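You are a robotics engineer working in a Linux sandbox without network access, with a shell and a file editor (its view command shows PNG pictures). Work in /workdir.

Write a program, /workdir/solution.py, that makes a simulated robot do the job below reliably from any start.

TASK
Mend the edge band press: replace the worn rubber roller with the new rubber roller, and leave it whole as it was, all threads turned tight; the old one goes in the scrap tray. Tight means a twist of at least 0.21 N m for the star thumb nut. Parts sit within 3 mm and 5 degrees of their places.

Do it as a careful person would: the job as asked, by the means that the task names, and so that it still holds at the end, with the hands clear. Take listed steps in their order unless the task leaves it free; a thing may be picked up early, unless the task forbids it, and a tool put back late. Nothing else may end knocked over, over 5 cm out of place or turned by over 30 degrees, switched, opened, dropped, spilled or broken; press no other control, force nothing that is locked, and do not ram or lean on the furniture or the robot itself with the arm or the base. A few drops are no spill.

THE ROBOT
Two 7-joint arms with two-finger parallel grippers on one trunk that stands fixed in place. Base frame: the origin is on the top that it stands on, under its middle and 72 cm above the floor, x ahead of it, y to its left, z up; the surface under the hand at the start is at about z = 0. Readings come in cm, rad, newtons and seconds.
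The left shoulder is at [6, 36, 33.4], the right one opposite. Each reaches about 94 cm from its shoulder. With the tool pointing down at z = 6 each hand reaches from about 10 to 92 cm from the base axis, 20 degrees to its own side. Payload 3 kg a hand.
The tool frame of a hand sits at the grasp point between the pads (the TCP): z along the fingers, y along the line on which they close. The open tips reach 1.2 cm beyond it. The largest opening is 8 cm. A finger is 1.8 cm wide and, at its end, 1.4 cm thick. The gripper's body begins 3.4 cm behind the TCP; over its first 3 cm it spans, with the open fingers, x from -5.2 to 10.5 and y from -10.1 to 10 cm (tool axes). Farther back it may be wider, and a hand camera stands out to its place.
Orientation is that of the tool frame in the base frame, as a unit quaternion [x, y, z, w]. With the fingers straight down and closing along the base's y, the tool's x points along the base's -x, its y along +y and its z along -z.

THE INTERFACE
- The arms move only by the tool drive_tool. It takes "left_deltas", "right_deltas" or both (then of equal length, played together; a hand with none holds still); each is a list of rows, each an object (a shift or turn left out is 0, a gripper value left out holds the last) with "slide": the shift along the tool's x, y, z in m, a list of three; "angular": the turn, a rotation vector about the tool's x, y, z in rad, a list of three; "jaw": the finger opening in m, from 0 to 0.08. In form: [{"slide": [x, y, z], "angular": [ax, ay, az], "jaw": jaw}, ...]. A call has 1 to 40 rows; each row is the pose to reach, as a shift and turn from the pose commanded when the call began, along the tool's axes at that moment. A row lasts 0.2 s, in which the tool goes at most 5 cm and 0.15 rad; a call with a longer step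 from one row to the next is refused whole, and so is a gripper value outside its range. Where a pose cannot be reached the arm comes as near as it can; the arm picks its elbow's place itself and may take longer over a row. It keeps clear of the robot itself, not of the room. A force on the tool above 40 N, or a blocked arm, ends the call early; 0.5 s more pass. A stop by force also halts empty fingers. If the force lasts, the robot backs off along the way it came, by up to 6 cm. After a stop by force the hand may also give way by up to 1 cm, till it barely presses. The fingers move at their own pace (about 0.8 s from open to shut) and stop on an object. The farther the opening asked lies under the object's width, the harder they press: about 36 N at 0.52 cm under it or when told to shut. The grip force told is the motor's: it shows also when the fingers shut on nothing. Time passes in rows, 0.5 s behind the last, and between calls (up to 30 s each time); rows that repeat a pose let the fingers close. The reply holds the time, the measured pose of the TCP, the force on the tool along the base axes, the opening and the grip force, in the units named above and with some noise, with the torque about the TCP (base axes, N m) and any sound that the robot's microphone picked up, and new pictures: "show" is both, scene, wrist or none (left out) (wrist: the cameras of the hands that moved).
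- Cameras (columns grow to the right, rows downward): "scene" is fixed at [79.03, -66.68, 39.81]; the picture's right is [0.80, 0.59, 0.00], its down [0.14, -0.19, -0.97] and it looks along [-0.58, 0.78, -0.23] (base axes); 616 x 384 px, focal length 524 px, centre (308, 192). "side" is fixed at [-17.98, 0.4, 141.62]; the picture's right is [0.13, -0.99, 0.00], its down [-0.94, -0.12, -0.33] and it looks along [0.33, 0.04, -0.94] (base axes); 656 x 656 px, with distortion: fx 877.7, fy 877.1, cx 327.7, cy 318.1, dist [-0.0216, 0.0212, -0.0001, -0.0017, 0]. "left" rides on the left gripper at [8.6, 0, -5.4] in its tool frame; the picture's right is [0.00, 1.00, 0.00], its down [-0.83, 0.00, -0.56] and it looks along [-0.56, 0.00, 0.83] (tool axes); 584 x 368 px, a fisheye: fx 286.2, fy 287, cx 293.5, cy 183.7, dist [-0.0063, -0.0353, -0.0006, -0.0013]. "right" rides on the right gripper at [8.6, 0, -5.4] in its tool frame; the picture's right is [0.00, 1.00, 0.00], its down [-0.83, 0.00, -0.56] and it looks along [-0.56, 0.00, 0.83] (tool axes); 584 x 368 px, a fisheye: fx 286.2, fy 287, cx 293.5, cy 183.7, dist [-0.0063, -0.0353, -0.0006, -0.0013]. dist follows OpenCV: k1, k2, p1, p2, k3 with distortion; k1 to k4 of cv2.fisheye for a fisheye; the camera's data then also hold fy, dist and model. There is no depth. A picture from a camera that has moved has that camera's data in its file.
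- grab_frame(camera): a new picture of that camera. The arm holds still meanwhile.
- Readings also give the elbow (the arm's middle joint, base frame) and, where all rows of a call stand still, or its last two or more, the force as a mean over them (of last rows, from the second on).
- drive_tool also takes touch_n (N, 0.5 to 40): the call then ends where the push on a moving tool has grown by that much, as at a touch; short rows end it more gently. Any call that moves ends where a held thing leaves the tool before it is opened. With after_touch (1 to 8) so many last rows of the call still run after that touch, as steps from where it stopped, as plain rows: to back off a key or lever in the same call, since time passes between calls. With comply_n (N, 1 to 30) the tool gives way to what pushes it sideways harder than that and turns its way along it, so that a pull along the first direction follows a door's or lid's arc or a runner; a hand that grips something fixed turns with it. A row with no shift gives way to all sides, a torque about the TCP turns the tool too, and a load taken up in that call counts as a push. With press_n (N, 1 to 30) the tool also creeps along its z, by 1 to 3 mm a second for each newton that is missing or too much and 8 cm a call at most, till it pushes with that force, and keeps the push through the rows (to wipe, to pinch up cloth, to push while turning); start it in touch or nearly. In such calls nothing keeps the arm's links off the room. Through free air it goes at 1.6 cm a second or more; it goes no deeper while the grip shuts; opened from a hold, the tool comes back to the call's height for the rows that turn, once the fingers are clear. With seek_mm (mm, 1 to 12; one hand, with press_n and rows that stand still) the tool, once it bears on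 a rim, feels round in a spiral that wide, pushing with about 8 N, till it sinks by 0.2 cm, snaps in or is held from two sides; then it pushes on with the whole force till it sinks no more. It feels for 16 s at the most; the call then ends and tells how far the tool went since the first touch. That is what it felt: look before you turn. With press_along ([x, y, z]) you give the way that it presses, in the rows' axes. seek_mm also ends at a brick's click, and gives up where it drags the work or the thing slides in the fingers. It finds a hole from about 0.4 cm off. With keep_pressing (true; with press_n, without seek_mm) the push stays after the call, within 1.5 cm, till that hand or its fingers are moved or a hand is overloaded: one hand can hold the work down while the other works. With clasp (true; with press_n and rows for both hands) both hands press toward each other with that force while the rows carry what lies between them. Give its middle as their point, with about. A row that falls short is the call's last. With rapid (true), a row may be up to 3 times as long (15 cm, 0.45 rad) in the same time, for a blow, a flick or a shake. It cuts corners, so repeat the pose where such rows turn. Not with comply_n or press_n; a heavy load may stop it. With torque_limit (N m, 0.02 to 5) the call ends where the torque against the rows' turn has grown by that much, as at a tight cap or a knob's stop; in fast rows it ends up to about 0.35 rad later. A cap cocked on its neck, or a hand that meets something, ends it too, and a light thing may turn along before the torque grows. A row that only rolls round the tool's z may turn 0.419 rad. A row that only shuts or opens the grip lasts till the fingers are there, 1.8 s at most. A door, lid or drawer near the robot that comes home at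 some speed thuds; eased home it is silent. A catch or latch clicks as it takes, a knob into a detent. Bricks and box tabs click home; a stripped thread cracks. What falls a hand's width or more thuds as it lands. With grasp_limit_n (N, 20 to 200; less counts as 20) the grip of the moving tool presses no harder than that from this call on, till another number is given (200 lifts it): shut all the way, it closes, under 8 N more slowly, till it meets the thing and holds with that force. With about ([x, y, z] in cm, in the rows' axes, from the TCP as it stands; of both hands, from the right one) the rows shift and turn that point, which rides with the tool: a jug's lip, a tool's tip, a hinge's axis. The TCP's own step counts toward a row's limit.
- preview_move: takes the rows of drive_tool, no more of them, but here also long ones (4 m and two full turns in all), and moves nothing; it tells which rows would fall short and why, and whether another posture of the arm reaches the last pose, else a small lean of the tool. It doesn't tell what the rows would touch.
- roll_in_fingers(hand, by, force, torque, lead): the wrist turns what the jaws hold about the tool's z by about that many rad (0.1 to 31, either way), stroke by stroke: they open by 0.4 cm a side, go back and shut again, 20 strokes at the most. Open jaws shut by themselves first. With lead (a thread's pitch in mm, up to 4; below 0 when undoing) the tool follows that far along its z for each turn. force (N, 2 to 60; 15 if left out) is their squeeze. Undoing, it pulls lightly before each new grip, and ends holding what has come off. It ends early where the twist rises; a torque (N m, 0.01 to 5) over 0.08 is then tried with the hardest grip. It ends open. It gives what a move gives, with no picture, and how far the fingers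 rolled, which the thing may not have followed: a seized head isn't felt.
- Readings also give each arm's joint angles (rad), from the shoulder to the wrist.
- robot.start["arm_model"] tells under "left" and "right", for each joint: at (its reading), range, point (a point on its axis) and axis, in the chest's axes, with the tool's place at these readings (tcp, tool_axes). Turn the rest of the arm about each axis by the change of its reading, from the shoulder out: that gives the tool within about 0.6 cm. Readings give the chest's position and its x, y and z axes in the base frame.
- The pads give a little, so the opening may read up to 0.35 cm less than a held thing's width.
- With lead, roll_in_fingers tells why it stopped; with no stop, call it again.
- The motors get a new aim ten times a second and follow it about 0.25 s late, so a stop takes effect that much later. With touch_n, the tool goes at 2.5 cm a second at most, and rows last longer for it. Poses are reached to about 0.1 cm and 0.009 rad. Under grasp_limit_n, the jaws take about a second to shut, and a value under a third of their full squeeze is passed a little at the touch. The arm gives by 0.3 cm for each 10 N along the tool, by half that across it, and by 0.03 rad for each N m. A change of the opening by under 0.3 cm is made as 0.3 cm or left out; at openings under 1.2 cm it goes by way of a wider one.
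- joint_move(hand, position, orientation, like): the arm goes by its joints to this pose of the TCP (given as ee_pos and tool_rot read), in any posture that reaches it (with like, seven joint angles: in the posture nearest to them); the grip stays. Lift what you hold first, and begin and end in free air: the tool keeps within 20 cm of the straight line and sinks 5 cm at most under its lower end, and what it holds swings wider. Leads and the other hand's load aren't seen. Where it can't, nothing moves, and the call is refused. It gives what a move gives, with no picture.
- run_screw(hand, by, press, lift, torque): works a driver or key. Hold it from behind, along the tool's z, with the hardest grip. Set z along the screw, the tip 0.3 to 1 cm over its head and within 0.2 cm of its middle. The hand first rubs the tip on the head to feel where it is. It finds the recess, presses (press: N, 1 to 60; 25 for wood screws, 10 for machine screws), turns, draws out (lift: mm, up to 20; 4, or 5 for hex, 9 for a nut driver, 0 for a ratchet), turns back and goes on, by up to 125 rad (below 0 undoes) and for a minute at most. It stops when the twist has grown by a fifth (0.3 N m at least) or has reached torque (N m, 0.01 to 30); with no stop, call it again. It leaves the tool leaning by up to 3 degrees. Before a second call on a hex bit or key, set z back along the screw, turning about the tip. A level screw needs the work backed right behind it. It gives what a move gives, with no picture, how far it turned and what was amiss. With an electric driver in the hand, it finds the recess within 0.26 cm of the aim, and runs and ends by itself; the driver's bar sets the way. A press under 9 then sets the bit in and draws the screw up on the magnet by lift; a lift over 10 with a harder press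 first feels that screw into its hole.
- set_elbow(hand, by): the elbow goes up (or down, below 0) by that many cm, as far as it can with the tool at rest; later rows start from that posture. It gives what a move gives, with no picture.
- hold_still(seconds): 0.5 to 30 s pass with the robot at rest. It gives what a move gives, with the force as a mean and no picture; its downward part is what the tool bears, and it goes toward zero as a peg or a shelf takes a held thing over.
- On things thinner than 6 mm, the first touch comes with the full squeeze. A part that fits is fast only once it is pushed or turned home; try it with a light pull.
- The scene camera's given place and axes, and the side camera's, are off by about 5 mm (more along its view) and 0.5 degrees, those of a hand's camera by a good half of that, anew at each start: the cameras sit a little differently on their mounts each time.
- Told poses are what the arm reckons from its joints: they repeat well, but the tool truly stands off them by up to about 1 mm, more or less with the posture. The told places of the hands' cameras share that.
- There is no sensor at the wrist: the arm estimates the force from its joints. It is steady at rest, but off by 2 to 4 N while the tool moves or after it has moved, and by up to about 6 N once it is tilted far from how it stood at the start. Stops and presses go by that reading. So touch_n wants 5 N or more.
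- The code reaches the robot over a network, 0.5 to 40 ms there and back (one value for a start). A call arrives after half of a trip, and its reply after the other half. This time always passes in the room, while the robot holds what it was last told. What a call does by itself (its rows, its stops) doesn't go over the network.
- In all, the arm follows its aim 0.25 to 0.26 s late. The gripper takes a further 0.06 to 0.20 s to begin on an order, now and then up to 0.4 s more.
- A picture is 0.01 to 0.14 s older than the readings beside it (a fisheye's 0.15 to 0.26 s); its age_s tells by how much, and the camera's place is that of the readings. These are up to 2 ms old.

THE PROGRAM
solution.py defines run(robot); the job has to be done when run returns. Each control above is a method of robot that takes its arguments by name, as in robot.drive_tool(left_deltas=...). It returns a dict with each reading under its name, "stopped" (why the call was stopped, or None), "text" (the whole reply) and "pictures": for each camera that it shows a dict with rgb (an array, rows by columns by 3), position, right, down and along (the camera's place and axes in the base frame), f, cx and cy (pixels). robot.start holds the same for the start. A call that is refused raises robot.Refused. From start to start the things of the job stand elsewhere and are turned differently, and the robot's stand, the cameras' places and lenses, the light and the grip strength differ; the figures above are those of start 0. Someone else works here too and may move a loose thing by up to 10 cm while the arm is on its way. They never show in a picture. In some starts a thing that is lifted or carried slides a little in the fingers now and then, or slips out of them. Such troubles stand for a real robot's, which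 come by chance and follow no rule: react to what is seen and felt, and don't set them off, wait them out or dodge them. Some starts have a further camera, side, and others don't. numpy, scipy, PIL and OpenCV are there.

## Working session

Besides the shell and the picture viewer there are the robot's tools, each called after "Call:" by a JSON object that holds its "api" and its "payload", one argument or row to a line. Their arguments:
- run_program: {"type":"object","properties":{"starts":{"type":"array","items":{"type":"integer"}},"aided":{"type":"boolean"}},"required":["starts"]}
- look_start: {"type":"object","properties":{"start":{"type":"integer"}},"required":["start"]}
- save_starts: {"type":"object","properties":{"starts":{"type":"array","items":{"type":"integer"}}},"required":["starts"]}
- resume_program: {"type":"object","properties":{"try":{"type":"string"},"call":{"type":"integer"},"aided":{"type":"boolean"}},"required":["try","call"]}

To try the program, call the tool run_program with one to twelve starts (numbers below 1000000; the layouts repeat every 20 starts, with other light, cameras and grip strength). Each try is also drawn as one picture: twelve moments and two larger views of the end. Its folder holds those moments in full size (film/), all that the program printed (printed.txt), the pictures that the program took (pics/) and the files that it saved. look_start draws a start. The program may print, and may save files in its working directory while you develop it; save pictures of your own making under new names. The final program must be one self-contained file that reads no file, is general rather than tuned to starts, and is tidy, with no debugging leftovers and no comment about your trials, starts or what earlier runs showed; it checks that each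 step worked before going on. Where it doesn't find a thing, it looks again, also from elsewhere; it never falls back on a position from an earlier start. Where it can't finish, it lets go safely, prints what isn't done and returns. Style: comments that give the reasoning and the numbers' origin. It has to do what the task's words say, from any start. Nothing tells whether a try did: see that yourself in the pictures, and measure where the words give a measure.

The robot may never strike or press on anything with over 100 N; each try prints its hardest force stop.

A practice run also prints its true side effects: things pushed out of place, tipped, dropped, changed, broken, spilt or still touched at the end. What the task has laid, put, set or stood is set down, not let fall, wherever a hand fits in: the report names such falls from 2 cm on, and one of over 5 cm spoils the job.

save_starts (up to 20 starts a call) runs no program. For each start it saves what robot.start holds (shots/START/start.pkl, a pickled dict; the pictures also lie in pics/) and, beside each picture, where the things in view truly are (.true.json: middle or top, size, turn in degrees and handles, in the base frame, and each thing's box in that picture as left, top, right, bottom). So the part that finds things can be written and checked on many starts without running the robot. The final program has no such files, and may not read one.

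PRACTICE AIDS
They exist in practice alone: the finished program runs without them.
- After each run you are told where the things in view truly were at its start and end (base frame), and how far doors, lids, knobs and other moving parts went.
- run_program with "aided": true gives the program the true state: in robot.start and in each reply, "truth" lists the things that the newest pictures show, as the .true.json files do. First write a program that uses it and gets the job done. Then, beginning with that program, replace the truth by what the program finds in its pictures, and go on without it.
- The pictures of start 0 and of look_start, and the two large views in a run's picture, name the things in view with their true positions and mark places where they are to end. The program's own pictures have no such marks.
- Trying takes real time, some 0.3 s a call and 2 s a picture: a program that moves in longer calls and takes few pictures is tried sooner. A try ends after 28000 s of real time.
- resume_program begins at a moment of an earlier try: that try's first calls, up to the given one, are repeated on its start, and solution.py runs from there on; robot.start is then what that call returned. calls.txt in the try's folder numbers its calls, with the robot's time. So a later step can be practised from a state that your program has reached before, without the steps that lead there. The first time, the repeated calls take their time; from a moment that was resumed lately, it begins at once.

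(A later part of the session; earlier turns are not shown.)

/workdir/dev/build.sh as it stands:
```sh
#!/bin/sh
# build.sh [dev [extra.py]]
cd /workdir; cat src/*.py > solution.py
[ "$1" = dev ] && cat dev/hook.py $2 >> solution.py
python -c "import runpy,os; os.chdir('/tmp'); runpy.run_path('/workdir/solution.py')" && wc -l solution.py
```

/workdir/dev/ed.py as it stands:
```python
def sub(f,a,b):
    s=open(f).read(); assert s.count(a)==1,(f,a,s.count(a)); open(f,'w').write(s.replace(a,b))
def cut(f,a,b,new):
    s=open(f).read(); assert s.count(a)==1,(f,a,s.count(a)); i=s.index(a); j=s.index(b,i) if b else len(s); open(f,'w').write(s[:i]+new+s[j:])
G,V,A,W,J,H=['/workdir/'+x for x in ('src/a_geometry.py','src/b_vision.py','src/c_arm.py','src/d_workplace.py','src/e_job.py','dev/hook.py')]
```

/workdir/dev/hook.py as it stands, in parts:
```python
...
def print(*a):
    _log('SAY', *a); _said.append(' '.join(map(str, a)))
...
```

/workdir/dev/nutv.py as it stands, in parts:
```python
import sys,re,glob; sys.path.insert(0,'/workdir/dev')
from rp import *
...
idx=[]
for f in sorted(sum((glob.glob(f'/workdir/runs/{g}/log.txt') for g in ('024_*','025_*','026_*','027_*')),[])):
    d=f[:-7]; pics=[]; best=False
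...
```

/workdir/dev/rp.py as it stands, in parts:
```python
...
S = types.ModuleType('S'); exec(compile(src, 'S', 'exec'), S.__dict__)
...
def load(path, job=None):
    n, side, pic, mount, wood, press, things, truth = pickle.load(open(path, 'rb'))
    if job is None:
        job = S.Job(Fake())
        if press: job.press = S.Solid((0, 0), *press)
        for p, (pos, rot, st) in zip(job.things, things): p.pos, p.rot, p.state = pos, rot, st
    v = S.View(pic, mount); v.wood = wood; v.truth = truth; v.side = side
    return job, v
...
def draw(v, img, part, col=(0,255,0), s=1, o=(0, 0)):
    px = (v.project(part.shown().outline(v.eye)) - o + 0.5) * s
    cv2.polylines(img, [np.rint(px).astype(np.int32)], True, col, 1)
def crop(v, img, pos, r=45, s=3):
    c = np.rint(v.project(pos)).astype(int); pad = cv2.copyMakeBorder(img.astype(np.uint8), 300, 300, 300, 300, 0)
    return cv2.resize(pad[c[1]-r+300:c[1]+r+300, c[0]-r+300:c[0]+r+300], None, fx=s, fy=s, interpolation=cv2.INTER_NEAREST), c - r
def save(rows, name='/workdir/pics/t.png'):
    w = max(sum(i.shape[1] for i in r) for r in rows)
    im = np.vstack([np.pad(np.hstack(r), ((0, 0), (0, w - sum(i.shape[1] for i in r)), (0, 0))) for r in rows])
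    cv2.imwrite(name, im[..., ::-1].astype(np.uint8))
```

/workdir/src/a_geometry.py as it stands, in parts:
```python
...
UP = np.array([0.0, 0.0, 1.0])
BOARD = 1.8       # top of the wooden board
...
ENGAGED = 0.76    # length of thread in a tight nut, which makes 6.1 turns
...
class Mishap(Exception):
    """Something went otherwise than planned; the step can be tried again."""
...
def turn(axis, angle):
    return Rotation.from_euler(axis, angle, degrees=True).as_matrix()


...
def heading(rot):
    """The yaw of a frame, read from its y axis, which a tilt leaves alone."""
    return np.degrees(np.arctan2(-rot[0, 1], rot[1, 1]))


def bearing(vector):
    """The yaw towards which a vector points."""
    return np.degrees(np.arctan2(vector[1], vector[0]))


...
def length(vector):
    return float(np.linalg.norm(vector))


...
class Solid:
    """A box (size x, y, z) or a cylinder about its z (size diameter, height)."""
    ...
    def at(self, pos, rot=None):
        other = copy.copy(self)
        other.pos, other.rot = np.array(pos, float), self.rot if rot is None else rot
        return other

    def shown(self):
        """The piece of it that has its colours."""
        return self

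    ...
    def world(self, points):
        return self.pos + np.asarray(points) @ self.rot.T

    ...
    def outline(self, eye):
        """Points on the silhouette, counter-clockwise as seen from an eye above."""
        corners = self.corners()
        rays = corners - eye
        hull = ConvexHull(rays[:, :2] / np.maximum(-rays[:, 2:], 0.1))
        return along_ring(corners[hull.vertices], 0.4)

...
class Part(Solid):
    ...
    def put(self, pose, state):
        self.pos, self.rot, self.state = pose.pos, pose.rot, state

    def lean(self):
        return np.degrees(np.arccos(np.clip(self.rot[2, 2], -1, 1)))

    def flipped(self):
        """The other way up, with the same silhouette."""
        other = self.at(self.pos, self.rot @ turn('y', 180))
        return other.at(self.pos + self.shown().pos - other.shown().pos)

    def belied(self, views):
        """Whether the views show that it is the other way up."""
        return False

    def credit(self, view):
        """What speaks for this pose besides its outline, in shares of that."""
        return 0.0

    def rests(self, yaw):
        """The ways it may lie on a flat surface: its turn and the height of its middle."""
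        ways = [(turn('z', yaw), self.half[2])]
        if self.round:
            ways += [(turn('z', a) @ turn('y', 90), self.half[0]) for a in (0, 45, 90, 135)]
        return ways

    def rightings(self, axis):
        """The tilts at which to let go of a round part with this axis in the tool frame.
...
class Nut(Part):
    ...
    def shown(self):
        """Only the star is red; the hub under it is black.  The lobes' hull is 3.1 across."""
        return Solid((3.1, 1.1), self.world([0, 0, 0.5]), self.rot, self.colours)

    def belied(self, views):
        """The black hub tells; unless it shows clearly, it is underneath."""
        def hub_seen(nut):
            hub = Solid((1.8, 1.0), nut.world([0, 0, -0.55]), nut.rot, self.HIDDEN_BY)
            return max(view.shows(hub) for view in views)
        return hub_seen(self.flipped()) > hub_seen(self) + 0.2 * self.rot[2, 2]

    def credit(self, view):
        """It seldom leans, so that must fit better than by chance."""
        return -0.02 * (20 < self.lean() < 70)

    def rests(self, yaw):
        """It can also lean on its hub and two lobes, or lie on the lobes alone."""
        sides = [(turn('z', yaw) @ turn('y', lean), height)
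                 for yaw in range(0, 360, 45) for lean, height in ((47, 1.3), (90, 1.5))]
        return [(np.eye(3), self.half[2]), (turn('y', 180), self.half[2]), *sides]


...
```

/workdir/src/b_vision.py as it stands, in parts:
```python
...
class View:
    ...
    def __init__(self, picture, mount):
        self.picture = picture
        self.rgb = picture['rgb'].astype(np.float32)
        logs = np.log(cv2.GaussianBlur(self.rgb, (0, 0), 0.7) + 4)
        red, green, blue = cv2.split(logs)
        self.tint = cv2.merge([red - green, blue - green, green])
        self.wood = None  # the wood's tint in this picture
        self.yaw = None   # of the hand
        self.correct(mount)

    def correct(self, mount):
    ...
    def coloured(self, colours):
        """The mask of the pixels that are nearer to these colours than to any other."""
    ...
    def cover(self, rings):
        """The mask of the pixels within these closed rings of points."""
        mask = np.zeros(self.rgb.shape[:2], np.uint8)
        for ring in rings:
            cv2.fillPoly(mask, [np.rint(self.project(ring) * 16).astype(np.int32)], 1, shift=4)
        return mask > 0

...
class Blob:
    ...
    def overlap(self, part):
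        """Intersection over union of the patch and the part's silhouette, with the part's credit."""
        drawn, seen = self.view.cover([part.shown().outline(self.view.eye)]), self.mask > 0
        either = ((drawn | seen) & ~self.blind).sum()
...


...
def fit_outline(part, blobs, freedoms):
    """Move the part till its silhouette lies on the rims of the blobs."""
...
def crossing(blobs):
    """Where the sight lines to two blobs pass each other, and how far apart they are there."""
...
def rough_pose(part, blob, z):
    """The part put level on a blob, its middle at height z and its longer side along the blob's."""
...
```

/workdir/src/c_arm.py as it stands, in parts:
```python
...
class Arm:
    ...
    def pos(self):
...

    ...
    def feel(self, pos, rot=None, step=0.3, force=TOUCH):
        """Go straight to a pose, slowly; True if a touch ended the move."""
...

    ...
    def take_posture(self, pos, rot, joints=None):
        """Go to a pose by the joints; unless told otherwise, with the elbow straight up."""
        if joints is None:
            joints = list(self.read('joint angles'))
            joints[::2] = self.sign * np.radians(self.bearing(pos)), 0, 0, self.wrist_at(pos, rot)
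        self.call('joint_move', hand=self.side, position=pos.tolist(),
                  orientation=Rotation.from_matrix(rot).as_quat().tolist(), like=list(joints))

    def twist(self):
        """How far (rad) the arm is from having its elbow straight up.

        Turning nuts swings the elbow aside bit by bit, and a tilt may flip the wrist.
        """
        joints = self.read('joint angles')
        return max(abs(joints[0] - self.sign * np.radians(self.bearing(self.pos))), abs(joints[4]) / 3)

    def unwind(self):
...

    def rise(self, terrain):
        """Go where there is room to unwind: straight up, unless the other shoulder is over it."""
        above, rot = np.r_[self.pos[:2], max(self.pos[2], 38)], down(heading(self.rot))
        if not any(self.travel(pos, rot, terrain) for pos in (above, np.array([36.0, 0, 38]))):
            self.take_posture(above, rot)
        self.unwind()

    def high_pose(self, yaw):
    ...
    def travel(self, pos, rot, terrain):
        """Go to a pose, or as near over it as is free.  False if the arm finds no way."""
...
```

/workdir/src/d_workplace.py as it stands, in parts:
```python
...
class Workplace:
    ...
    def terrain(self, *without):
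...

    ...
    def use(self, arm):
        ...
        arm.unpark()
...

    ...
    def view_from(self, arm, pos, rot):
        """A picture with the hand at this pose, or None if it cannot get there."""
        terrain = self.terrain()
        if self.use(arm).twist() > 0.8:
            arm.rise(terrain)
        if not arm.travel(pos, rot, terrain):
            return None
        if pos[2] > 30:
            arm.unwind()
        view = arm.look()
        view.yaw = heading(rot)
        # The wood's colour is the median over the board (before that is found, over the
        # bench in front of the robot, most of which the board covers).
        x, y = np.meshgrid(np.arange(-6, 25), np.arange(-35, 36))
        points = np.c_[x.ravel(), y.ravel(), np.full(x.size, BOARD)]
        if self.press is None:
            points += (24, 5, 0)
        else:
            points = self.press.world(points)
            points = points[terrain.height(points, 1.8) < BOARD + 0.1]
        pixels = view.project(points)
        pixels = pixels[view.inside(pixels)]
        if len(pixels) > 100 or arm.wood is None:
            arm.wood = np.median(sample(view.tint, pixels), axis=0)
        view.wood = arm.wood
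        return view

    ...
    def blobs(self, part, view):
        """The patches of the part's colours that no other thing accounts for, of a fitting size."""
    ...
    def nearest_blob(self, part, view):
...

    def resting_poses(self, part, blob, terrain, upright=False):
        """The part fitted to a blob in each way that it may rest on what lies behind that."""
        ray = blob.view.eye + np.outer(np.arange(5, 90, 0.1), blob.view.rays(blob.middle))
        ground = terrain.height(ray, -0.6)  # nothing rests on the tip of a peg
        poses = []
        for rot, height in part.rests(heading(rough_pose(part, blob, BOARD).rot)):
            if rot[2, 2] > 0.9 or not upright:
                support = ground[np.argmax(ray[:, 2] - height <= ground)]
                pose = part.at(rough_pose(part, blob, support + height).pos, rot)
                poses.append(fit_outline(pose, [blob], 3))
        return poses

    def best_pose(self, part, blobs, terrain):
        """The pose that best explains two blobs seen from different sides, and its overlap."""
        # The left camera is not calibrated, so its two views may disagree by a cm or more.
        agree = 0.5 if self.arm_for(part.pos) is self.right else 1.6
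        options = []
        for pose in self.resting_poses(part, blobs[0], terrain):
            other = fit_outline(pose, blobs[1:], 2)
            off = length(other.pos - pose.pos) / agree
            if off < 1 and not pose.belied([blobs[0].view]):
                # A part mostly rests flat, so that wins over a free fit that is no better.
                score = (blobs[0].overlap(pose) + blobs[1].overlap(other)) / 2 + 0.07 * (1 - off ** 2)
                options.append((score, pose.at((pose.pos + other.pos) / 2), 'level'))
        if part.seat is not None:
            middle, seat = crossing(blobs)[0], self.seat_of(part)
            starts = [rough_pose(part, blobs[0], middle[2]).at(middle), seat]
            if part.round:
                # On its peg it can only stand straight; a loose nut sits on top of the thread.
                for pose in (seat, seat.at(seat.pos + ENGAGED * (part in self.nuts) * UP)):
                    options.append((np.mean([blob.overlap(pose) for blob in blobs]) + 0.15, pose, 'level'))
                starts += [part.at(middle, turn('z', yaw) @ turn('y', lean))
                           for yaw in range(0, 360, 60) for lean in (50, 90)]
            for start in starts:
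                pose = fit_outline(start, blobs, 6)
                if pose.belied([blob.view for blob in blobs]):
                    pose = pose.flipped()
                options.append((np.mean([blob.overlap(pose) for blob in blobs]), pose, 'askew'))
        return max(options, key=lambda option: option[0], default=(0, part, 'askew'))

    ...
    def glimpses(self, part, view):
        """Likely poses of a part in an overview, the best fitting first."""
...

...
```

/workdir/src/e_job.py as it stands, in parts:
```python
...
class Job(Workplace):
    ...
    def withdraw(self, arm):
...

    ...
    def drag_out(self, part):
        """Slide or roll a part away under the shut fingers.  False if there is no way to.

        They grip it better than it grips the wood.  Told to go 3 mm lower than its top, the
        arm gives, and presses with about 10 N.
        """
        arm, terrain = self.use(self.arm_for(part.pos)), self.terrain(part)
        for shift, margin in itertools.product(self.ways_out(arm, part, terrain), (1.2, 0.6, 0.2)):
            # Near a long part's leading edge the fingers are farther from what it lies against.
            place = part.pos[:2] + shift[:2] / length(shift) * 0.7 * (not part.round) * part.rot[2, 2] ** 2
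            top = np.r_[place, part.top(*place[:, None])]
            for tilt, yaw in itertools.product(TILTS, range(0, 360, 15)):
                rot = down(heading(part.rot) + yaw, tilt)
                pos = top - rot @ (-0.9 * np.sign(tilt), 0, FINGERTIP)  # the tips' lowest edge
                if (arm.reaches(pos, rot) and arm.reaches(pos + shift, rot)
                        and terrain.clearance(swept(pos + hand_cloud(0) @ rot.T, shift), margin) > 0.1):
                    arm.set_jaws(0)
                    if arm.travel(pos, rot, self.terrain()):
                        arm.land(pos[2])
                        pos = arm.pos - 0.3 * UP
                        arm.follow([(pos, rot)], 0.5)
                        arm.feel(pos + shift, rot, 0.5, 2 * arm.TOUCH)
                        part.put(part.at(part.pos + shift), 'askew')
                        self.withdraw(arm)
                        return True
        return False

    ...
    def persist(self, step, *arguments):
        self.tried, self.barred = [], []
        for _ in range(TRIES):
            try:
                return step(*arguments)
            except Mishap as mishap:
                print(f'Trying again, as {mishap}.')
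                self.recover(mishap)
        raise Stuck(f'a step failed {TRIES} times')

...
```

```bash
cd /workdir; python - <<'EOF'
import pickle
s=pickle.load(open('/workdir/shots/0/start.pkl','rb'))
print(s['arm_model']['right']['range'])
EOF
cat > /tmp/e17.py <<'EOF'
import sys; sys.path.insert(0,'/workdir/dev')
from ed import *
sub(A,'''        return max(abs(joints[0] - self.sign * np.radians(self.bearing(self.pos))), abs(joints[4]) / 3)
''','''        aside = joints[0] - self.sign * np.radians(self.bearing(self.pos))
        return max(abs(aside), abs(joints[4]) / 2)
''')
sub(A,'''            self.take_posture(above, rot)
        self.unwind()
''','''            # A joint is at its stop, so the hand cannot keep its pose; it feels its way up.
            self.feel(above, step=0.5)
            self.take_posture(above, rot)
        self.unwind()
''')
sub(A,'''        """Go to a pose by the joints; unless told otherwise, with the elbow straight up."""
''','''        """Go to a pose by the joints; unless told otherwise, with the elbow straight up."""
        # On the way the hand may swing 20 cm aside and sink by 5, and the press is 15 high.
        if self.pos[2] < 24:
            raise Mishap(f'the {self.side} hand is too low for a move by the joints')
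''')
cut(W,'''        ground = terrain.height(ray, -0.6)''','''        return poses''','''        # The line of sight may just miss what the part is perched on, or graze a peg.
        grounds = [terrain.height(ray, margin) for margin in (-0.6, 0.6)]
        poses = []
        for rot, height in part.rests(heading(rough_pose(part, blob, BOARD).rot)):
            if rot[2, 2] > 0.9 or not upright:
                for support in {ground[np.argmax(ray[:, 2] - height <= ground)] for ground in grounds}:
                    pose = part.at(rough_pose(part, blob, support + height).pos, rot)
                    poses.append(fit_outline(pose, [blob], 3))
''')
EOF
python /tmp/e17.py; cat > /tmp/g.py <<'EOF'
import sys; sys.path.insert(0,'/workdir/dev')
from rp import *
np.set_printoptions(precision=1,suppress=True)
for f in sorted(glob.glob('/workdir/runs/028_start82/v*.pkl')):
    if int(f[-8:-4])<70: continue
    job,v=load(f)
    if v.eye[2]>30:
        t=[t['centre'] for t in v.truth if t['name']=='star thumb nut']
        print(f[-8:-4],t,[p.pos for p in job.glimpses(job.nuts[0],v)])
EOF
python /tmp/g.py; sed -n 58,104p runs/028_start82/log.txt | grep -v "pic\|BEST" | cut -c1-110
```

```text
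[[-2.86234, 2.86234], [-1.72788, 1.72788], [-2.86234, 2.86234], [0.10472, 3.03687], [-2.86234, 2.86234], [-0.57596, 3.12414], [-3.64774, 2.07694]]
0072 [[27.9, 22.8, 13.6], [29.9, 1.9, 13.9]] [array([30.1,  1.6, 13.6])]
0081 [[27.9, 22.8, 13.6], [29.9, 1.9, 13.9]] [array([30.2,  1.6, 13.6])]
0094 [[27.9, 22.8, 13.6], [29.9, 1.9, 13.9]] [array([32.1, -2.3,  2.8])]
0106 [[27.9, 22.8, 13.6], [29.9, 1.9, 13.9]] [array([30.2,  1.6, 13.5])]
0114 [[27.9, 22.8, 13.6], [29.9, 1.9, 13.9]] [array([30.2,  1.6, 13.5])]
0122 [[27.9, 22.8, 13.6], [29.9, 1.9, 13.9]] [array([29.6, -6.4,  2.8])]
0134 [[27.9, 22.8, 13.6], [81.7, -81.7, -70.4]] []
0139 [[27.9, 22.8, 13.6], [81.7, -81.7, -70.4]] []
0143 [[27.9, 22.8, 13.6], [81.7, -81.7, -70.4]] []
0147 [[27.9, 22.8, 13.6], [81.7, -81.7, -70.4]] []
0151 [[27.9, 22.8, 13.6], [81.7, -81.7, -70.4]] []
EXAM star nut False askew [3.183e+01 2.000e-02 2.850e+00] lean 0 yaw -18.36 ('TRUE', [29.9, 1.9, 13.9], 49, 16
78 t144 drive r 14  [36.85, 2.93, 36.02] yaw 0.22 z(-0.422 -0.001) F [0.1, 0.7, -0.5] gap 4.38 q [0.171, 0.709
79 t146 joint r 0  [36.84, 2.93, 36.0] yaw 0.22 z(-0.422 -0.001) F [0.2, 0.8, -0.4] gap 4.38 q [0.171, 0.709] 
83 t150 drive r 14  [29.94, 0.39, 17.86] yaw 89.92 z(0.001 -0.004) F [0.4, -0.2, 0.5] gap 4.38 q [0.34, -0.639
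87 t154 drive r 6  [30.7, 9.14, 17.85] yaw 120.25 z(0.004 0.002) F [0.1, -1.2, 0.0] gap 4.38 q [0.382, -0.902]
EXAM star nut False askew [30.44  9.78  4.85] lean 0 yaw 2.11 ('TRUE', [29.9, 1.9, 13.9], 49, 169.0, 'err', ar
91 t159 drive r 18  [29.95, 13.09, 36.03] yaw -0.31 z(-0.422 -0.001) F [1.2, 0.2, -0.9] gap 4.38 q [0.476, 0.9
92 t161 joint r 0  [29.94, 13.13, 36.04] yaw -0.11 z(-0.422 0.000) F [1.0, 0.5, -0.8] gap 4.38 q [0.826, 0.915
96 t165 drive r 11  [33.01, -2.68, 12.25] yaw -15.29 z(0.000 0.002) F [0.3, 0.4, -0.6] gap 4.38 q [0.756, 1.16
100 t168 drive r 8  [46.63, 11.29, 12.26] yaw -14.70 z(-0.000 -0.002) F [0.1, -1.3, 0.0] gap 4.38 q [0.764, 1.
EXAM star nut False askew [45.64 11.58  2.85] lean 0 yaw 14.92 ('TRUE', [29.9, 1.9, 13.9], 49, 169.0, 'err', a
104 t172 drive r 10  [43.77, 15.11, 36.01] yaw -0.00 z(-0.422 0.000) F [1.1, -0.3, -0.3] gap 4.38 q [0.623, 0.
108 t177 drive r 15  [27.47, -2.07, 12.28] yaw 89.84 z(0.000 0.006) F [1.0, -0.3, 0.7] gap 4.38 q [0.62, -0.56
EXAM star nut False askew [27.44 -3.07  2.85] lean 0 yaw -4.79 ('TRUE', [29.9, 1.9, 13.9], 49, 169.0, 'err', a
112 t182 drive r 14  [35.88, -10.81, 36.04] yaw 0.14 z(-0.422 -0.002) F [0.3, -1.2, -1.0] gap 4.38 q [0.353, 0
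116 t187 drive r 16  [30.4, 4.31, 17.82] yaw 104.95 z(0.002 -0.007) F [1.1, -0.7, 0.0] gap 4.38 q [0.614, -0.7
EXAM star nut False askew [30.16  5.1   4.85] lean 0 yaw -0.71 ('TRUE', [29.9, 1.9, 13.9], 49, 169.0, 'err', a
120 t192 drive r 16  [36.87, 25.0, 35.99] yaw 0.04 z(-0.425 0.005) F [0.9, -1.1, -0.5] gap 4.38 q [0.82, 1.042
124 t198 drive r 15  [30.58, -6.49, 12.39] yaw -0.00 z(0.000 -0.004) F [0.9, -0.2, -0.5] gap 4.38 q [0.681, 0.
EXAM star nut False askew [29.65 -6.41  2.85] lean 0 yaw 0.77 ('TRUE', [27.9, 22.8, 13.6], 0, -90.0, 'err', ar
128 t202 drive r 14  [31.85, -0.71, 15.78] yaw 89.84 z(0.001 0.004) F [-0.2, -1.3, 0.9] gap 4.38 q [0.738, -0.
EXAM star nut False askew [3.183e+01 2.000e-02 2.850e+00] lean 0 yaw -18.36 ('TRUE', [27.9, 22.8, 13.6], 0, -9
132 t207 drive r 14  [36.92, 3.1, 36.07] yaw 0.05 z(-0.424 -0.004) F [-0.7, -0.1, -0.4] gap 4.38 q [0.628, 0.7
136 t210 drive r 6  [29.79, 12.99, 36.03] yaw -0.27 z(-0.422 0.005) F [1.3, -0.7, -1.7] gap 4.38 q [0.737, 0.9
137 t211 joint r 0  [29.8, 12.97, 36.02] yaw -0.30 z(-0.422 0.007) F [1.2, -0.7, -1.7] gap 4.38 q [0.737, 0.91
141 t214 drive r 6  [43.84, 15.08, 35.92] yaw 0.05 z(-0.422 -0.004) F [0.4, -0.2, -0.7] gap 4.38 q [0.71, 0.84
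145 t218 drive r 11  [35.9, -10.98, 36.01] yaw 0.02 z(-0.422 -0.002) F [0.0, 0.1, -0.5] gap 4.38 q [0.527, 0.5
149 t223 drive r 13  [36.83, 24.94, 36.15] yaw 0.09 z(-0.425 0.002) F [0.8, -1.4, -0.1] gap 4.38 q [0.815, 1.0
SAY Stopped, as the star nut is not to be found.  Not done: star nut taken off, star nut taken off, finger gua
```

```bash
cd /workdir; cat > /tmp/e18.py <<'EOF'
import sys; sys.path.insert(0,'/workdir/dev')
from ed import *
sub(W,'''        if self.use(arm).twist() > 0.8:
            arm.rise(terrain)
        if not arm.travel(pos, rot, terrain):
            return None
''','''        if self.use(arm).twist() > 0.8 or not arm.travel(pos, rot, terrain):
            arm.rise(terrain)
            if not arm.travel(pos, rot, terrain):
                return None
''')
EOF
python /tmp/e18.py; dev/st2.sh 028 | cut -c1-220; grep -c "preview" runs/028_start8[3457]/log.txt
```

```text
== 028_start82
take_off star:  D16.3 ?(0/49)!11.4 ?(0/49)!12.0 ?(0/49)!21.5 ?(0/49)!12.4 ?(0/49)!9.6 ?!31.2 ?!25.5 Stopped, as the star nut is not to be found.  Not done: star nut t
== 028_start83
take_off spacer:  D12.1 l l D6.7 l l
take_off spacer:  D10.7 l l D9.4 l l
put_on star:  D4.8 l l
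inspect:  The press is mended, and the worn roller is in the scrap tray.
== 028_start84
take_off star:  D13.8 a a(76/180)!1.5 drag a
take_off star:  D15.5 a(139/180)!0.5 a(138/180)
take_off spacer:  D7.7 st:a ?!3.5 l l
put_on yoke:  <something is in the way of the fingers> l l drag l <the right hand fell short of its aim.> l l
put_on spacer:  D16.6 a a l
put_on star:  D9.7 a(151/180) a(146/180) a a a l
put_on star:  D16.8 a(118/180)!1.1 a(147/180) drag a(145/180) drag a a a a a <the star nut will not stand.> l
inspect:  The press is mended, and the worn roller is in the scrap tray.
== 028_start85
take_off star:  D10.3 l l
take_off spacer:  D14.5 l l
put_on yoke:  <something is in the way of the fingers> l l drag l l l
put_on spacer:  D12.1 a!2.1 l
put_on star:  D10.7 l l
put_on star:  D9.6 l
inspect:  The press is mended, and the worn roller is in the scrap tray.
== 028_start86
take_off star:  D16.4 a a drag ne:l a drag a drag ?!1.9 Stopped, as the star nut is not to be found.  Not done: star nut t
== 028_start87
take_off star:  D9.5 l l D9.8 l
take_off spacer:  D8.5 l l D6.7 a a st:l a st:l D4.8 st:l a st:l D4.8 a
take_off spacer:  D6.7 st:a(133/0)!0.7 l l D6.4 a a <the right hand fell short of its aim.> ?!0.5 a a
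put_on star:  <the star nut did not go on.> l
inspect:  The press is mended, and the worn roller is in the scrap tray.
runs/028_start83/log.txt:0
runs/028_start84/log.txt:0
runs/028_start85/log.txt:0
runs/028_start87/log.txt:4
```

```bash
cd /workdir; for s in 84 85; do echo == $s; awk '/^STEP.*put_on yoke/{on=1;print;next} /^STEP/{on=0} on' runs/028_start$s/log.txt | grep -v " pic \|^BEST\|^PRESS" | sed -e "s/array//; s/'TRUE', //; s/Trying again, as //; s/ el \[[^]]*\]//; s/ q \[[^]]*\]//" | cut -c1-165 | grep -B3 -A1 "^SAY\|^DRAG\|^EXAM" | grep -v "^--" | head -42 | grep -v " 36\.0[0-9]*\]\|35\.9[0-9]*\]\| 19\.0\| 18\.9"; done
```

```text
== 84
536 t973 drive r 6  [40.31, 7.91, 15.07] yaw -0.34 z(-0.002 0.002) F [0.6, 0.1, -0.1] gap 4.31  
EXAM yoke True level [41.06  7.99  2.2 ] lean 0 yaw 0.02 ([41.0, 8.0, 2.2], 0, -90.0, 'err', ([ 0.06, -0.01, -0.  ]))
539 t975 drive r 2  [40.29, 7.91, 15.07] yaw -0.34 z(0.000 0.002) F [0.6, 0.0, -0.1] gap 4.01  
543 t982 drive r 2 T [41.08, 7.99, 3.81] yaw 90.00 z(-0.006 0.000) F [-0.1, -1.4, 3.1] gap 4.03 the force on the tool changed by as much as was asked; the c 
544 t983 drive r 5 T [41.09, 7.99, 3.81] yaw 90.16 z(-0.007 -0.001) F [0.4, 0.0, 1.0] gap 4.01 the force on the tool changed by as much as was asked; the c 
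545 t984 drive r 5 T [41.09, 8.0, 3.82] yaw 90.08 z(0.003 0.006) F [1.1, 0.0, 0.9] gap 4.01 the force on the tool changed by as much as was asked; the c 
SAY something is in the way of the fingers at the yoke.
546 t985 drive r 2  [41.08, 8.0, 3.83] yaw 90.08 z(0.003 0.006) F [1.1, 0.2, 0.5] gap 4.03  
554 t996 drive r 9  [40.35, 7.98, 15.11] yaw -0.00 z(0.002 -0.002) F [0.0, -0.6, 0.0] gap 4.01  
558 t999 drive r 4  [37.15, 14.79, 15.17] yaw -0.11 z(0.002 -0.004) F [1.2, -1.1, -1.0] gap 4.01  
562 t1003 drive r 12  [37.74, 14.06, 15.07] yaw 75.30 z(-0.004 0.005) F [-0.6, 0.6, 0.6] gap 4.01  
EXAM yoke True level [37.7  14.79  2.2 ] lean 0 yaw 0.16 ([37.6, 14.8, 2.2], 0, -90.0, 'err', ([ 0.1 , -0.01, -0.  ]))
570 t1011 drive r 5  [36.9, 14.82, 15.13] yaw 0.34 z(0.002 -0.002) F [0.7, 0.0, -0.9] gap 4.01  
EXAM yoke True level [37.71 14.77  2.2 ] lean 0 yaw 0.14 ([37.6, 14.8, 2.2], 0, -90.0, 'err', ([ 0.11, -0.03, -0.  ]))
573 t1015 drive r 2  [36.89, 14.81, 15.15] yaw 0.34 z(0.002 0.000) F [0.7, 0.0, -0.9] gap 0.0  
578 t1025 drive r 2  [38.41, 14.84, 3.79] yaw 150.20 z(0.000 -0.000) F [-2.0, -4.6, 15.5] gap 0.0  
579 t1026 drive r 5 T [39.35, 15.13, 3.82] yaw 150.45 z(0.002 0.001) F [-0.3, -0.9, 0.6] gap 0.0 the force on the tool changed by as much as was asked; the c 
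580 t1028 drive r 3  [39.43, 15.13, 5.31] yaw 150.45 z(0.002 0.001) F [0.6, 0.2, -1.2] gap 0.0  
DRAGGED yoke [40.1 14.8  2.2] True
582 t1029 drive r 5  [40.86, 14.75, 15.18] yaw -179.77 z(0.002 0.000) F [-0.4, -0.5, -1.1] gap 0.0  
586 t1034 drive r 12  [40.3, 14.01, 15.06] yaw 104.79 z(0.000 -0.003) F [-0.2, -0.1, -0.1] gap 0.0  
EXAM yoke True level [38.97 15.01  2.2 ] lean 0 yaw 2.97 ([38.8, 15.0, 2.2], 0, -87.0, 'err', ([ 0.17,  0.01, -0.  ]))
589 t1038 drive r 2  [40.31, 14.02, 15.06] yaw 104.95 z(0.000 -0.003) F [-0.1, -0.1, -0.2] gap 0.0  
594 t1044 drive r 2  [39.68, 15.17, 3.81] yaw 48.05 z(0.000 0.000) F [-3.8, -4.0, 15.2] gap 0.0  
595 t1046 drive r 3 T [40.77, 15.41, 3.81] yaw 48.16 z(0.002 0.001) F [-1.5, 0.7, 17.7] gap 0.0  
596 t1047 drive r 3  [40.62, 15.12, 4.32] yaw 48.01 z(-0.001 -0.003) F [0.9, -0.1, -0.6] gap 0.0  
SAY the right hand fell short of its aim.
TEXT time: 1046.7 | left_ee_pos: [55.99, 35.99, 53.99] | left_tool_rot: [-0.002, 1.0, -0.002, -0.001] | left_force: [-1.0, 0.2, -0.1] | left_wrist_torque: [-0.04, -0
608 t1060 drive r 6  [39.19, 15.03, 15.08] yaw 3.09 z(-0.006 -0.006) F [-1.1, -0.7, 0.1] gap 4.01  
612 t1064 drive r 12  [39.8, 14.34, 15.12] yaw 78.07 z(0.003 -0.000) F [1.0, 1.7, -0.4] gap 4.01  
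EXAM yoke True level [39.92 15.07  2.2 ] lean 0 yaw 3.79 ([39.8, 15.1, 2.2], 0, -86.0, 'err', ([ 0.12, -0.03, -0.  ]))
615 t1067 drive r 2  [39.81, 14.34, 15.13] yaw 77.98 z(0.003 -0.000) F [1.0, 1.6, -0.4] gap 3.59  
629 t1086 drive r 2  [41.07, 10.56, 3.15] yaw 89.84 z(0.006 0.006) F [1.3, -0.3, -0.3] gap 3.95  
630 t1087 drive r 5  [40.98, 10.5, 7.82] yaw 89.84 z(0.004 0.007) F [0.6, -0.2, -0.7] gap 3.95  
632 t1091 drive r 14  [40.41, 8.0, 15.16] yaw -0.34 z(0.004 0.002) F [1.0, -0.4, -1.4] gap 3.95  
EXAM yoke True level [41.1   8.02  2.2 ] lean 0 yaw -0.23 ([41.1, 8.1, 2.2], 0, -90.0, 'err', ([ 0.  , -0.08, -0.  ]))
636 t1096 drive r 14  [41.06, 8.04, 7.74] yaw 90.00 z(-0.004 -0.001) F [1.0, -0.1, -0.6] gap 3.95  
== 85
425 t705 drive r 6  [40.33, 13.09, 15.13] yaw 0.11 z(0.000 -0.002) F [0.9, 0.6, -0.1] gap 4.32  
EXAM yoke True level [41.17 13.05  2.2 ] lean 0 yaw 0.24 ([41.1, 13.1, 2.2], 0, -90.0, 'err', ([ 0.07, -0.05, -0.  ]))
428 t708 drive r 2  [40.3, 13.09, 15.15] yaw 0.11 z(0.002 0.000) F [1.0, 0.9, 0.2] gap 4.0  
432 t715 drive r 2 T [41.21, 13.06, 3.82] yaw 89.84 z(-0.003 0.000) F [-0.6, -3.8, 11.8] gap 4.0 the force on the tool changed by as much as was asked; the c 
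433 t716 drive r 5 T [41.23, 13.06, 3.81] yaw 90.40 z(-0.003 -0.000) F [1.8, -0.2, 2.4] gap 4.0 the force on the tool changed by as much as was asked; the c 
434 t717 drive r 5 T [41.2, 13.08, 3.81] yaw 90.40 z(-0.003 -0.000) F [1.4, -0.9, 2.2] gap 4.0 the force on the tool changed by as much as was asked; the c 
SAY something is in the way of the fingers at the yoke.
435 t718 drive r 2  [41.2, 13.09, 3.82] yaw 90.40 z(-0.003 -0.000) F [1.4, -0.2, 1.8] gap 4.0  
442 t727 drive r 9  [40.51, 12.97, 15.08] yaw 0.11 z(-0.002 -0.004) F [0.3, 0.0, 1.1] gap 4.0  
446 t730 drive r 3  [37.79, 17.45, 15.14] yaw -0.57 z(0.008 -0.004) F [0.4, -0.3, 0.7] gap 4.0  
450 t734 drive r 12  [38.32, 16.76, 15.07] yaw 74.73 z(-0.002 0.003) F [1.0, -0.4, 1.6] gap 4.0  
EXAM yoke True level [38.34 17.49  2.2 ] lean 0 yaw -0.49 ([38.2, 17.5, 2.2], 0, -91.0, 'err', ([ 0.14, -0.01, -0.  ]))
458 t742 drive r 5  [37.64, 17.48, 15.1] yaw -0.69 z(-0.002 0.000) F [0.9, 0.0, 0.7] gap 4.0  
EXAM yoke True level [38.36 17.47  2.2 ] lean 0 yaw -0.47 ([38.2, 17.5, 2.2], 0, -91.0, 'err', ([ 0.16, -0.03, -0.  ]))
461 t745 drive r 2  [37.62, 17.48, 15.1] yaw -0.69 z(0.000 0.000) F [0.9, 0.4, 0.9] gap 0.0  
466 t753 drive r 2  [39.03, 17.49, 3.83] yaw 44.67 z(0.002 0.001) F [0.5, -1.4, 7.9] gap 0.0  
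467 t755 drive r 5 T [41.34, 17.56, 3.83] yaw 44.16 z(-0.005 0.002) F [-3.3, -1.6, 13.7] gap 0.0  
468 t756 drive r 3  [41.44, 17.43, 4.7] yaw 44.16 z(-0.008 0.003) F [-0.3, 0.6, 1.2] gap 0.0  
DRAGGED yoke [40.8 17.5  2.2] True
470 t758 drive r 8  [39.9, 17.5, 15.21] yaw -0.46 z(0.004 -0.004) F [0.8, 0.2, 0.6] gap 0.0  
474 t763 drive r 12  [40.59, 16.79, 15.11] yaw 74.31 z(0.002 -0.003) F [0.8, -0.3, 1.2] gap 0.0  
EXAM yoke True level [40.55 17.39  2.2 ] lean 0 yaw 3.15 ([40.4, 17.4, 2.2], 0, -87.0, 'err', ([ 0.15, -0.01, -0.  ]))
477 t766 drive r 2  [40.59, 16.72, 15.08] yaw 74.31 z(0.002 -0.003) F [0.5, -0.6, 0.4] gap 3.6  
491 t781 drive r 2  [41.02, 13.07, 3.15] yaw 90.16 z(0.001 0.001) F [0.6, -0.4, 1.4] gap 3.96  
492 t783 drive r 5  [41.01, 13.09, 7.79] yaw 90.08 z(0.004 0.004) F [0.6, 0.6, -0.2] gap 3.96  
494 t786 drive r 14  [40.27, 13.12, 15.09] yaw 0.23 z(0.002 0.006) F [0.6, 0.5, 0.0] gap 3.96  
EXAM yoke True level [41.09 13.1   2.2 ] lean 0 yaw 0.28 ([41.0, 13.1, 2.2], 0, -90.0, 'err', ([ 0.09,  0.  , -0.  ]))
497 t789 drive r 2  [40.27, 13.12, 15.08] yaw 0.34 z(0.002 0.006) F [0.7, 0.6, 0.2] gap 4.28  
511 t806 drive r 2  [41.0, 10.58, 3.07] yaw 90.00 z(0.003 0.008) F [0.1, 1.1, 1.1] gap 4.16  
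512 t808 drive r 5  [41.03, 10.53, 7.84] yaw 90.00 z(0.003 0.008) F [0.6, 0.3, 1.1] gap 4.16  
514 t811 drive r 14  [40.26, 13.23, 15.11] yaw 0.23 z(0.002 -0.002) F [0.7, 0.4, -0.2] gap 4.16  
EXAM yoke True level [41.11 12.99  2.2 ] lean 0 yaw 0.19 ([41.0, 13.0, 2.2], 0, -90.0, 'err', ([ 0.11, -0.01, -0.  ]))
517 t814 drive r 2  [40.26, 13.22, 15.1] yaw 0.34 z(0.002 -0.002) F [0.9, 0.6, -0.3] gap 4.16  
```

```bash
cd /workdir; sed -i "s/'027_\*')/'027_*','028_*')/" dev/nutv.py; python dev/nutv.py >/dev/null; cat > /tmp/u.py <<'EOF'
import sys,pickle; sys.path.insert(0,'/workdir/dev')
from rp import *
np.set_printoptions(precision=2,suppress=True)
idx=[e for e in pickle.load(open('/workdir/dev/idx.pkl','rb')) if 'nut' in e['name'] and len(e['pics'])==2 and e['tilt']>170 and '028' in e['d']]
tiles=[]
for e in idx:
    _,v1=load(e['d']+'v%04d.pkl'%e['pics'][0]); job,v2=load(e['d']+'v%04d.pkl'%e['pics'][1])
    p=min((q for q in job.things if q.name==e['name']),key=lambda q:S.length(q.pos-e['old']))
    T=job.terrain(p); b=job.nearest_blob(p,v1); pairs=[[b,s] for s in job.blobs(p,v2)] if b else []
    if not pairs: continue
    bl=min(pairs,key=lambda q:S.crossing(q)[1]); p.rests=lambda yaw:[(S.turn('y',180),1.05)]
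    out=[]
    for pose in job.resting_poses(p,bl[0],T):
        o=S.fit_outline(pose,bl[1:],2); out.append('%.2f %.2f d%.2f z%.1f'%(bl[0].overlap(pose),bl[1].overlap(o),S.length(o.pos-pose.pos),pose.pos[2]))
    print(e['pics'],e['true'],e['lean'],out)
    if len(tiles)<16 and e['lean']<170:
      for b in bl:
        a,o=crop(b.view,b.view.rgb,e['true'],40,2); a=a.copy(); draw(b.view,a,p.at(e['true'],S.turn('y',180)),(0,255,0),2,o)
        m=np.dstack([b.mask*255,b.blind*120,b.mask*0]); tiles+=[a,crop(b.view,m,e['true'],40,2)[0]]
save([tiles[i:i+8] for i in range(0,len(tiles),8)])
EOF
python /tmp/u.py
```

```text
[77, 81] [34.1 -9.   2.9] 180 ['0.59 0.87 d0.18 z2.8']
[85, 89] [34.1 -9.   2.9] 76 ['0.72 0.53 d0.42 z2.8']
[101, 105] [37.  -6.9  2.9] 180 ['0.82 0.80 d0.12 z2.8']
[168, 172] [37.2 12.8  2.9] 139 ['0.87 0.66 d0.02 z2.8']
[176, 180] [37.2 12.8  2.9] 138 ['0.57 0.85 d0.30 z2.8']
[205, 209] [ 38.4 -13.3   2.9] 89 ['0.63 0.74 d0.31 z2.8']
[233, 237] [ 38.4 -13.3   2.9] 94 ['0.72 0.74 d0.11 z2.8']
[261, 265] [ 38.4 -13.3   2.9] 88 ['0.68 0.77 d0.18 z2.8']
[817, 821] [ 38.5 -13.3   2.9] 180 ['0.78 0.85 d0.03 z2.8']
[840, 844] [ 38.8 -13.9   2.9] 151 ['0.69 0.78 d0.15 z2.8']
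[852, 856] [ 38.8 -13.9   2.9] 146 ['0.72 0.85 d0.14 z2.8']
[884, 888] [ 38.8 -13.9   2.9] 180 ['0.85 0.82 d0.03 z2.8']
[1063, 1067] [33.4 -6.3  2.9] 118 ['0.58 0.76 d0.04 z2.8']
[1075, 1079] [33.4 -6.3  2.9] 147 ['0.71 0.85 d0.12 z2.8']
[1091, 1095] [34.1 -5.7  2.9] 145 ['0.69 0.79 d0.01 z2.8']
[1107, 1111] [35.  -6.1  2.9] 180 ['0.79 0.75 d0.02 z2.8']
```

View /workdir/pics/t.png

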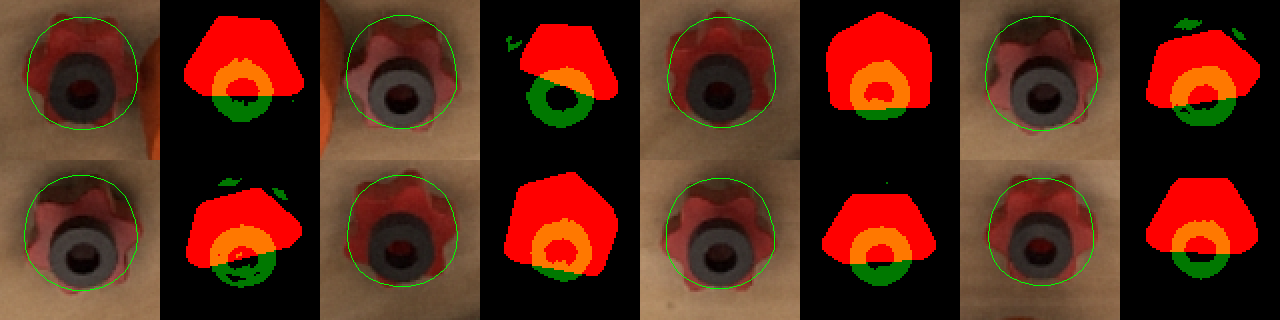

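```bash
cd /workdir; cat > /tmp/e19.py <<'EOF'
import sys; sys.path.insert(0,'/workdir/dev')
from ed import *
sub(G,'''    def belied(self, views):
        """Whether the views show that it is the other way up."""
        return False

''','')
cut(G,'''    def belied(self, views):
        """The black hub tells''','''    def rests(self, yaw):
        """It can also lean''','''    def credit(self, view):
        """The hub should show black where the star does not hide it.

        A leaning nut may look much like an upright one, so that must fit better than by chance.
        """
        whole = view.cover([Solid((1.6, 1.0), self.world([0, 0, -0.55]), self.rot).outline(view.eye)])
        star_in_front = self.rot[:, 2] @ (view.eye - self.pos) > 0
        hub = whole & ~(view.cover([self.shown().outline(view.eye)]) & star_in_front)
        votes = (view.coloured(self.HIDDEN_BY)[hub] - 0.5).sum() / max(whole.sum(), 1)
        return 0.5 * votes - 0.02 * (20 < self.lean() < 70)

''')
sub(V,'''        self.yaw = None   # of the hand
''','''        self.yaw = None   # of the hand
        self.coloured = functools.cache(self.coloured)
''')
sub(W,'''            if off < 1 and not pose.belied([blobs[0].view]):''','''            if off < 1:''')
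sub(W,'''                pose = fit_outline(start, blobs, 6)
                if pose.belied([blob.view for blob in blobs]):
                    pose = pose.flipped()
                options.append((np.mean([blob.overlap(pose) for blob in blobs]), pose, 'askew'))
''','''                pose = fit_outline(start, blobs, 6)
                options += [(overlap(either), either, 'askew') for either in (pose, pose.flipped())]
''')
sub(W,'''                for pose in (seat, seat.at(seat.pos + ENGAGED * (part in self.nuts) * UP)):
                    options.append((np.mean([blob.overlap(pose) for blob in blobs]) + 0.15, pose, 'level'))
''','''                for pose in (seat, seat.at(seat.pos + ENGAGED * (part in self.nuts) * UP)):
                    options.append((overlap(pose) + 0.15, pose, 'level'))
''')
sub(W,'''        # The left camera is not calibrated, so its two views may disagree by a cm or more.
''','''        def overlap(pose):
            return np.mean([blob.overlap(pose) for blob in blobs])

        # The left camera is not calibrated, so its two views may disagree by a cm or more.
''')
sub(J,'''                        part.put(part.at(part.pos + shift), 'askew')
                        self.withdraw(arm)
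''','''                        part.put(part.at(part.pos + shift), 'askew')
                        arm.feel(arm.pos + UP)
                        self.withdraw(arm)
''')
EOF
python /tmp/e19.py; grep -v " pic \|^BEST" runs/028_start87/log.txt | sed -e "s/array//; s/'TRUE', //; s/Trying again, as //; s/ el \[[^]]*\]//" | cut -c1-175 > /tmp/l; grep -B7 "fell short" /tmp/l; echo; grep -B26 "did not go on" /tmp/l | cut -c1-140
(K=0 timeout 900 python dev/rex2.py nut > /tmp/a.txt 2>&1 &) ; (K=1 timeout 900 python dev/rex2.py nut > /tmp/b.txt 2>&1 &); sleep 500; cat /tmp/a.txt /tmp/b.txt
```

```text
466 t781 drive r 2  [47.57, -17.61, 12.03] yaw 149.84 z(0.001 0.004) F [0.2, -0.5, 0.7] gap 0.0 q [0.333, -2.183]  
468 t787 drive r 30  [48.96, -18.85, 7.23] yaw -62.67 z(0.077 -0.154) F [0.4, -1.3, 2.3] gap 0.0 q [1.344, 1.253]  
469 t789 drive r 6 T [48.96, -18.96, 5.56] yaw -62.66 z(0.078 -0.152) F [-0.2, -0.2, 0.7] gap 0.0 q [1.279, 1.22]  
470 t791 drive r 6 T [48.95, -18.84, 5.1] yaw -62.67 z(0.077 -0.154) F [0.1, -1.1, 1.1] gap 0.0 q [1.264, 1.213] the force on the tool changed by as much as was asked; the c 
471 t792 drive r 2  [48.94, -18.84, 5.09] yaw -62.55 z(0.085 -0.159) F [-2.3, 0.5, 9.6] gap 0.0 q [1.272, 1.222]  
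472 t793 drive r 3 T [50.21, -18.85, 5.26] yaw -63.30 z(0.079 -0.145) F [1.3, 4.5, 19.4] gap 0.0 q [1.234, 1.208]  
473 t794 drive r 3  [49.92, -19.23, 7.02] yaw -63.25 z(0.073 -0.155) F [0.3, -1.6, 1.8] gap 0.0 q [1.304, 1.244]  
SAY the right hand fell short of its aim.

958 t1521 drive r 31  [27.8, 12.89, 17.33] yaw -111.03 z(0.008 0.003) F [0.7, -0.4, -0.1] gap 3.08 q [0.246, -2.918]  
959 t1522 drive r 2 T [27.83, 12.95, 17.03] yaw -110.52 z(-0.003 -0.007) F [0.6, -0.5, 0.2] gap 3.08 q [0.279, -2.941]  
960 t1524 drive r 6 T [27.86, 12.99, 15.4] yaw -110.52 z(-0.003 -0.007) F [0.1, -2.8, 6.4] gap 3.08 q [0.307, -2.908]  
961 t1525 drive r 7 T [27.95, 13.03, 15.33] yaw -110.36 z(0.001 -0.004) F [1.3, 0.0, 1.8] gap 3.04 q [0.307, -2.906] the force on the tool c
962 t1526 drive r 6 T [27.9, 12.85, 14.99] yaw -110.36 z(0.001 -0.004) F [1.2, -1.4, 2.0] gap 3.04 q [0.309, -2.901] the force on the tool c
LOWER star nut True [ 0.04 -0.1   0.08]
963 t1529 drive r 12  [27.91, 12.87, 14.98] yaw -19.81 z(-0.005 -0.005) F [1.5, -4.4, 2.6] gap 3.04 q [0.983, 1.539]  
964 t1531 drive r 7 T [27.9, 12.98, 15.88] yaw -19.58 z(-0.005 -0.003) F [0.2, -1.1, 0.3] gap 3.04 q [0.981, 1.532]  
965 t1532 drive r 3 T [27.87, 12.96, 17.08] yaw -19.58 z(-0.005 -0.003) F [0.5, -1.2, 0.9] gap 3.04 q [0.977, 1.527]  
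967 t1540 drive r 38  [27.85, 12.89, 17.32] yaw -111.03 z(0.001 -0.004) F [0.1, -0.7, -0.5] gap 3.04 q [0.426, -3.002]  
968 t1542 drive r 2 T [27.86, 13.01, 17.04] yaw -110.52 z(0.003 0.007) F [-0.1, -1.5, 0.4] gap 3.04 q [0.424, -3.005]  
969 t1543 drive r 6 T [27.86, 12.99, 15.32] yaw -110.52 z(0.003 0.007) F [1.2, -1.9, 3.3] gap 3.04 q [0.443, -2.972]  
970 t1544 drive r 6 T [27.9, 12.91, 14.99] yaw -110.52 z(0.003 0.007) F [1.1, -0.3, 0.7] gap 3.04 q [0.475, -2.981] the force on the tool ch
971 t1549 drive r 2  [27.92, 12.86, 14.96] yaw -110.36 z(0.004 0.025) F [0.1, 1.2, 2.0] gap 3.04 q [0.463, -2.988] it sank and bears again, 
SEEK [27.92 12.86 14.96]
LOWER star nut False [ 0.06 -0.09  0.05]
972 t1552 drive r 12  [27.88, 12.84, 14.99] yaw -19.01 z(0.003 0.028) F [-3.3, -0.5, -0.9] gap 3.04 q [1.14, 1.47]  
973 t1554 drive r 7 T [27.95, 12.81, 15.88] yaw -19.81 z(0.004 0.026) F [0.1, -0.5, 0.8] gap 3.04 q [1.138, 1.484]  
974 t1556 drive r 3 T [27.93, 12.81, 17.08] yaw -19.70 z(0.002 0.026) F [-1.4, -0.1, 1.2] gap 3.04 q [1.136, 1.484]  
976 t1564 drive r 38  [27.87, 12.97, 17.31] yaw -110.94 z(0.001 -0.002) F [-0.2, -0.7, 0.9] gap 3.04 q [0.609, -3.061]  
977 t1565 drive r 2 T [27.87, 12.99, 17.01] yaw -110.36 z(0.003 -0.000) F [-0.6, 0.3, 0.6] gap 3.04 q [0.609, -3.067]  
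978 t1566 drive r 6 T [27.83, 12.96, 15.32] yaw -110.36 z(0.003 -0.000) F [-1.0, -0.6, 0.7] gap 3.04 q [0.618, -3.04]  
979 t1568 drive r 6 T [27.9, 12.9, 14.99] yaw -110.36 z(0.003 -0.000) F [0.1, -1.1, 2.1] gap 3.04 q [0.618, -3.037] the force on the tool ch
980 t1573 drive r 2  [27.88, 12.79, 14.88] yaw -110.11 z(0.001 0.016) F [-0.3, -2.1, 0.8] gap 3.04 q [0.606, -3.047] it sank and bears again
SEEK [27.88 12.79 14.88]
LOWER star nut False [ 0.02 -0.16 -0.03]
SAY the star nut did not go on.
027_start76/ [1011, 1015] [ 1.3 -9.8 14.1] true 68 got 47 err 0.4 level 0.95 BAD
028_start84/ [85, 89] [  6.1 -17.    2.9] true 180 got 158 err 0.5 askew 0.70 BAD
028_start84/ [176, 180] [9.2 4.8 2.9] true 180 got 136 err 0.4 askew 0.81 BAD
3 of 73
024_start26/ [571, 575] [ 16.1 -19.2   2.9] true 0 got 49 err 0.9 askew 0.60 BAD
026_start72/ [1172, 1176] [  8.1 -19.9   3.1] true 47 got 0 err 0.4 level 0.99 BAD
026_start72/ [1361, 1365] [  9.9 -21.3   3.1] true 48 got 0 err 0.5 level 0.98 BAD
026_start72/ [1456, 1460] [ 1.3  9.7 14.3] true 110 got 90 err 0.4 level 1.02 BAD
026_start75/ [800, 804] [ -0.2 -10.1  14.3] true 27 got 47 err 0.9 level 0.84 BAD
027_start80/ [110, 114] [ 0.6 -9.5 14.3] true 41 got 0 err 0.8 level 0.90 BAD
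028_start87/ [414, 418] [ 19.4 -18.9   2.9] true 0 got 133 err 0.7 askew 0.92 BAD
7 of 73
```

```bash
cd /workdir; dev/build.sh dev
```

```text
2039 solution.py
```

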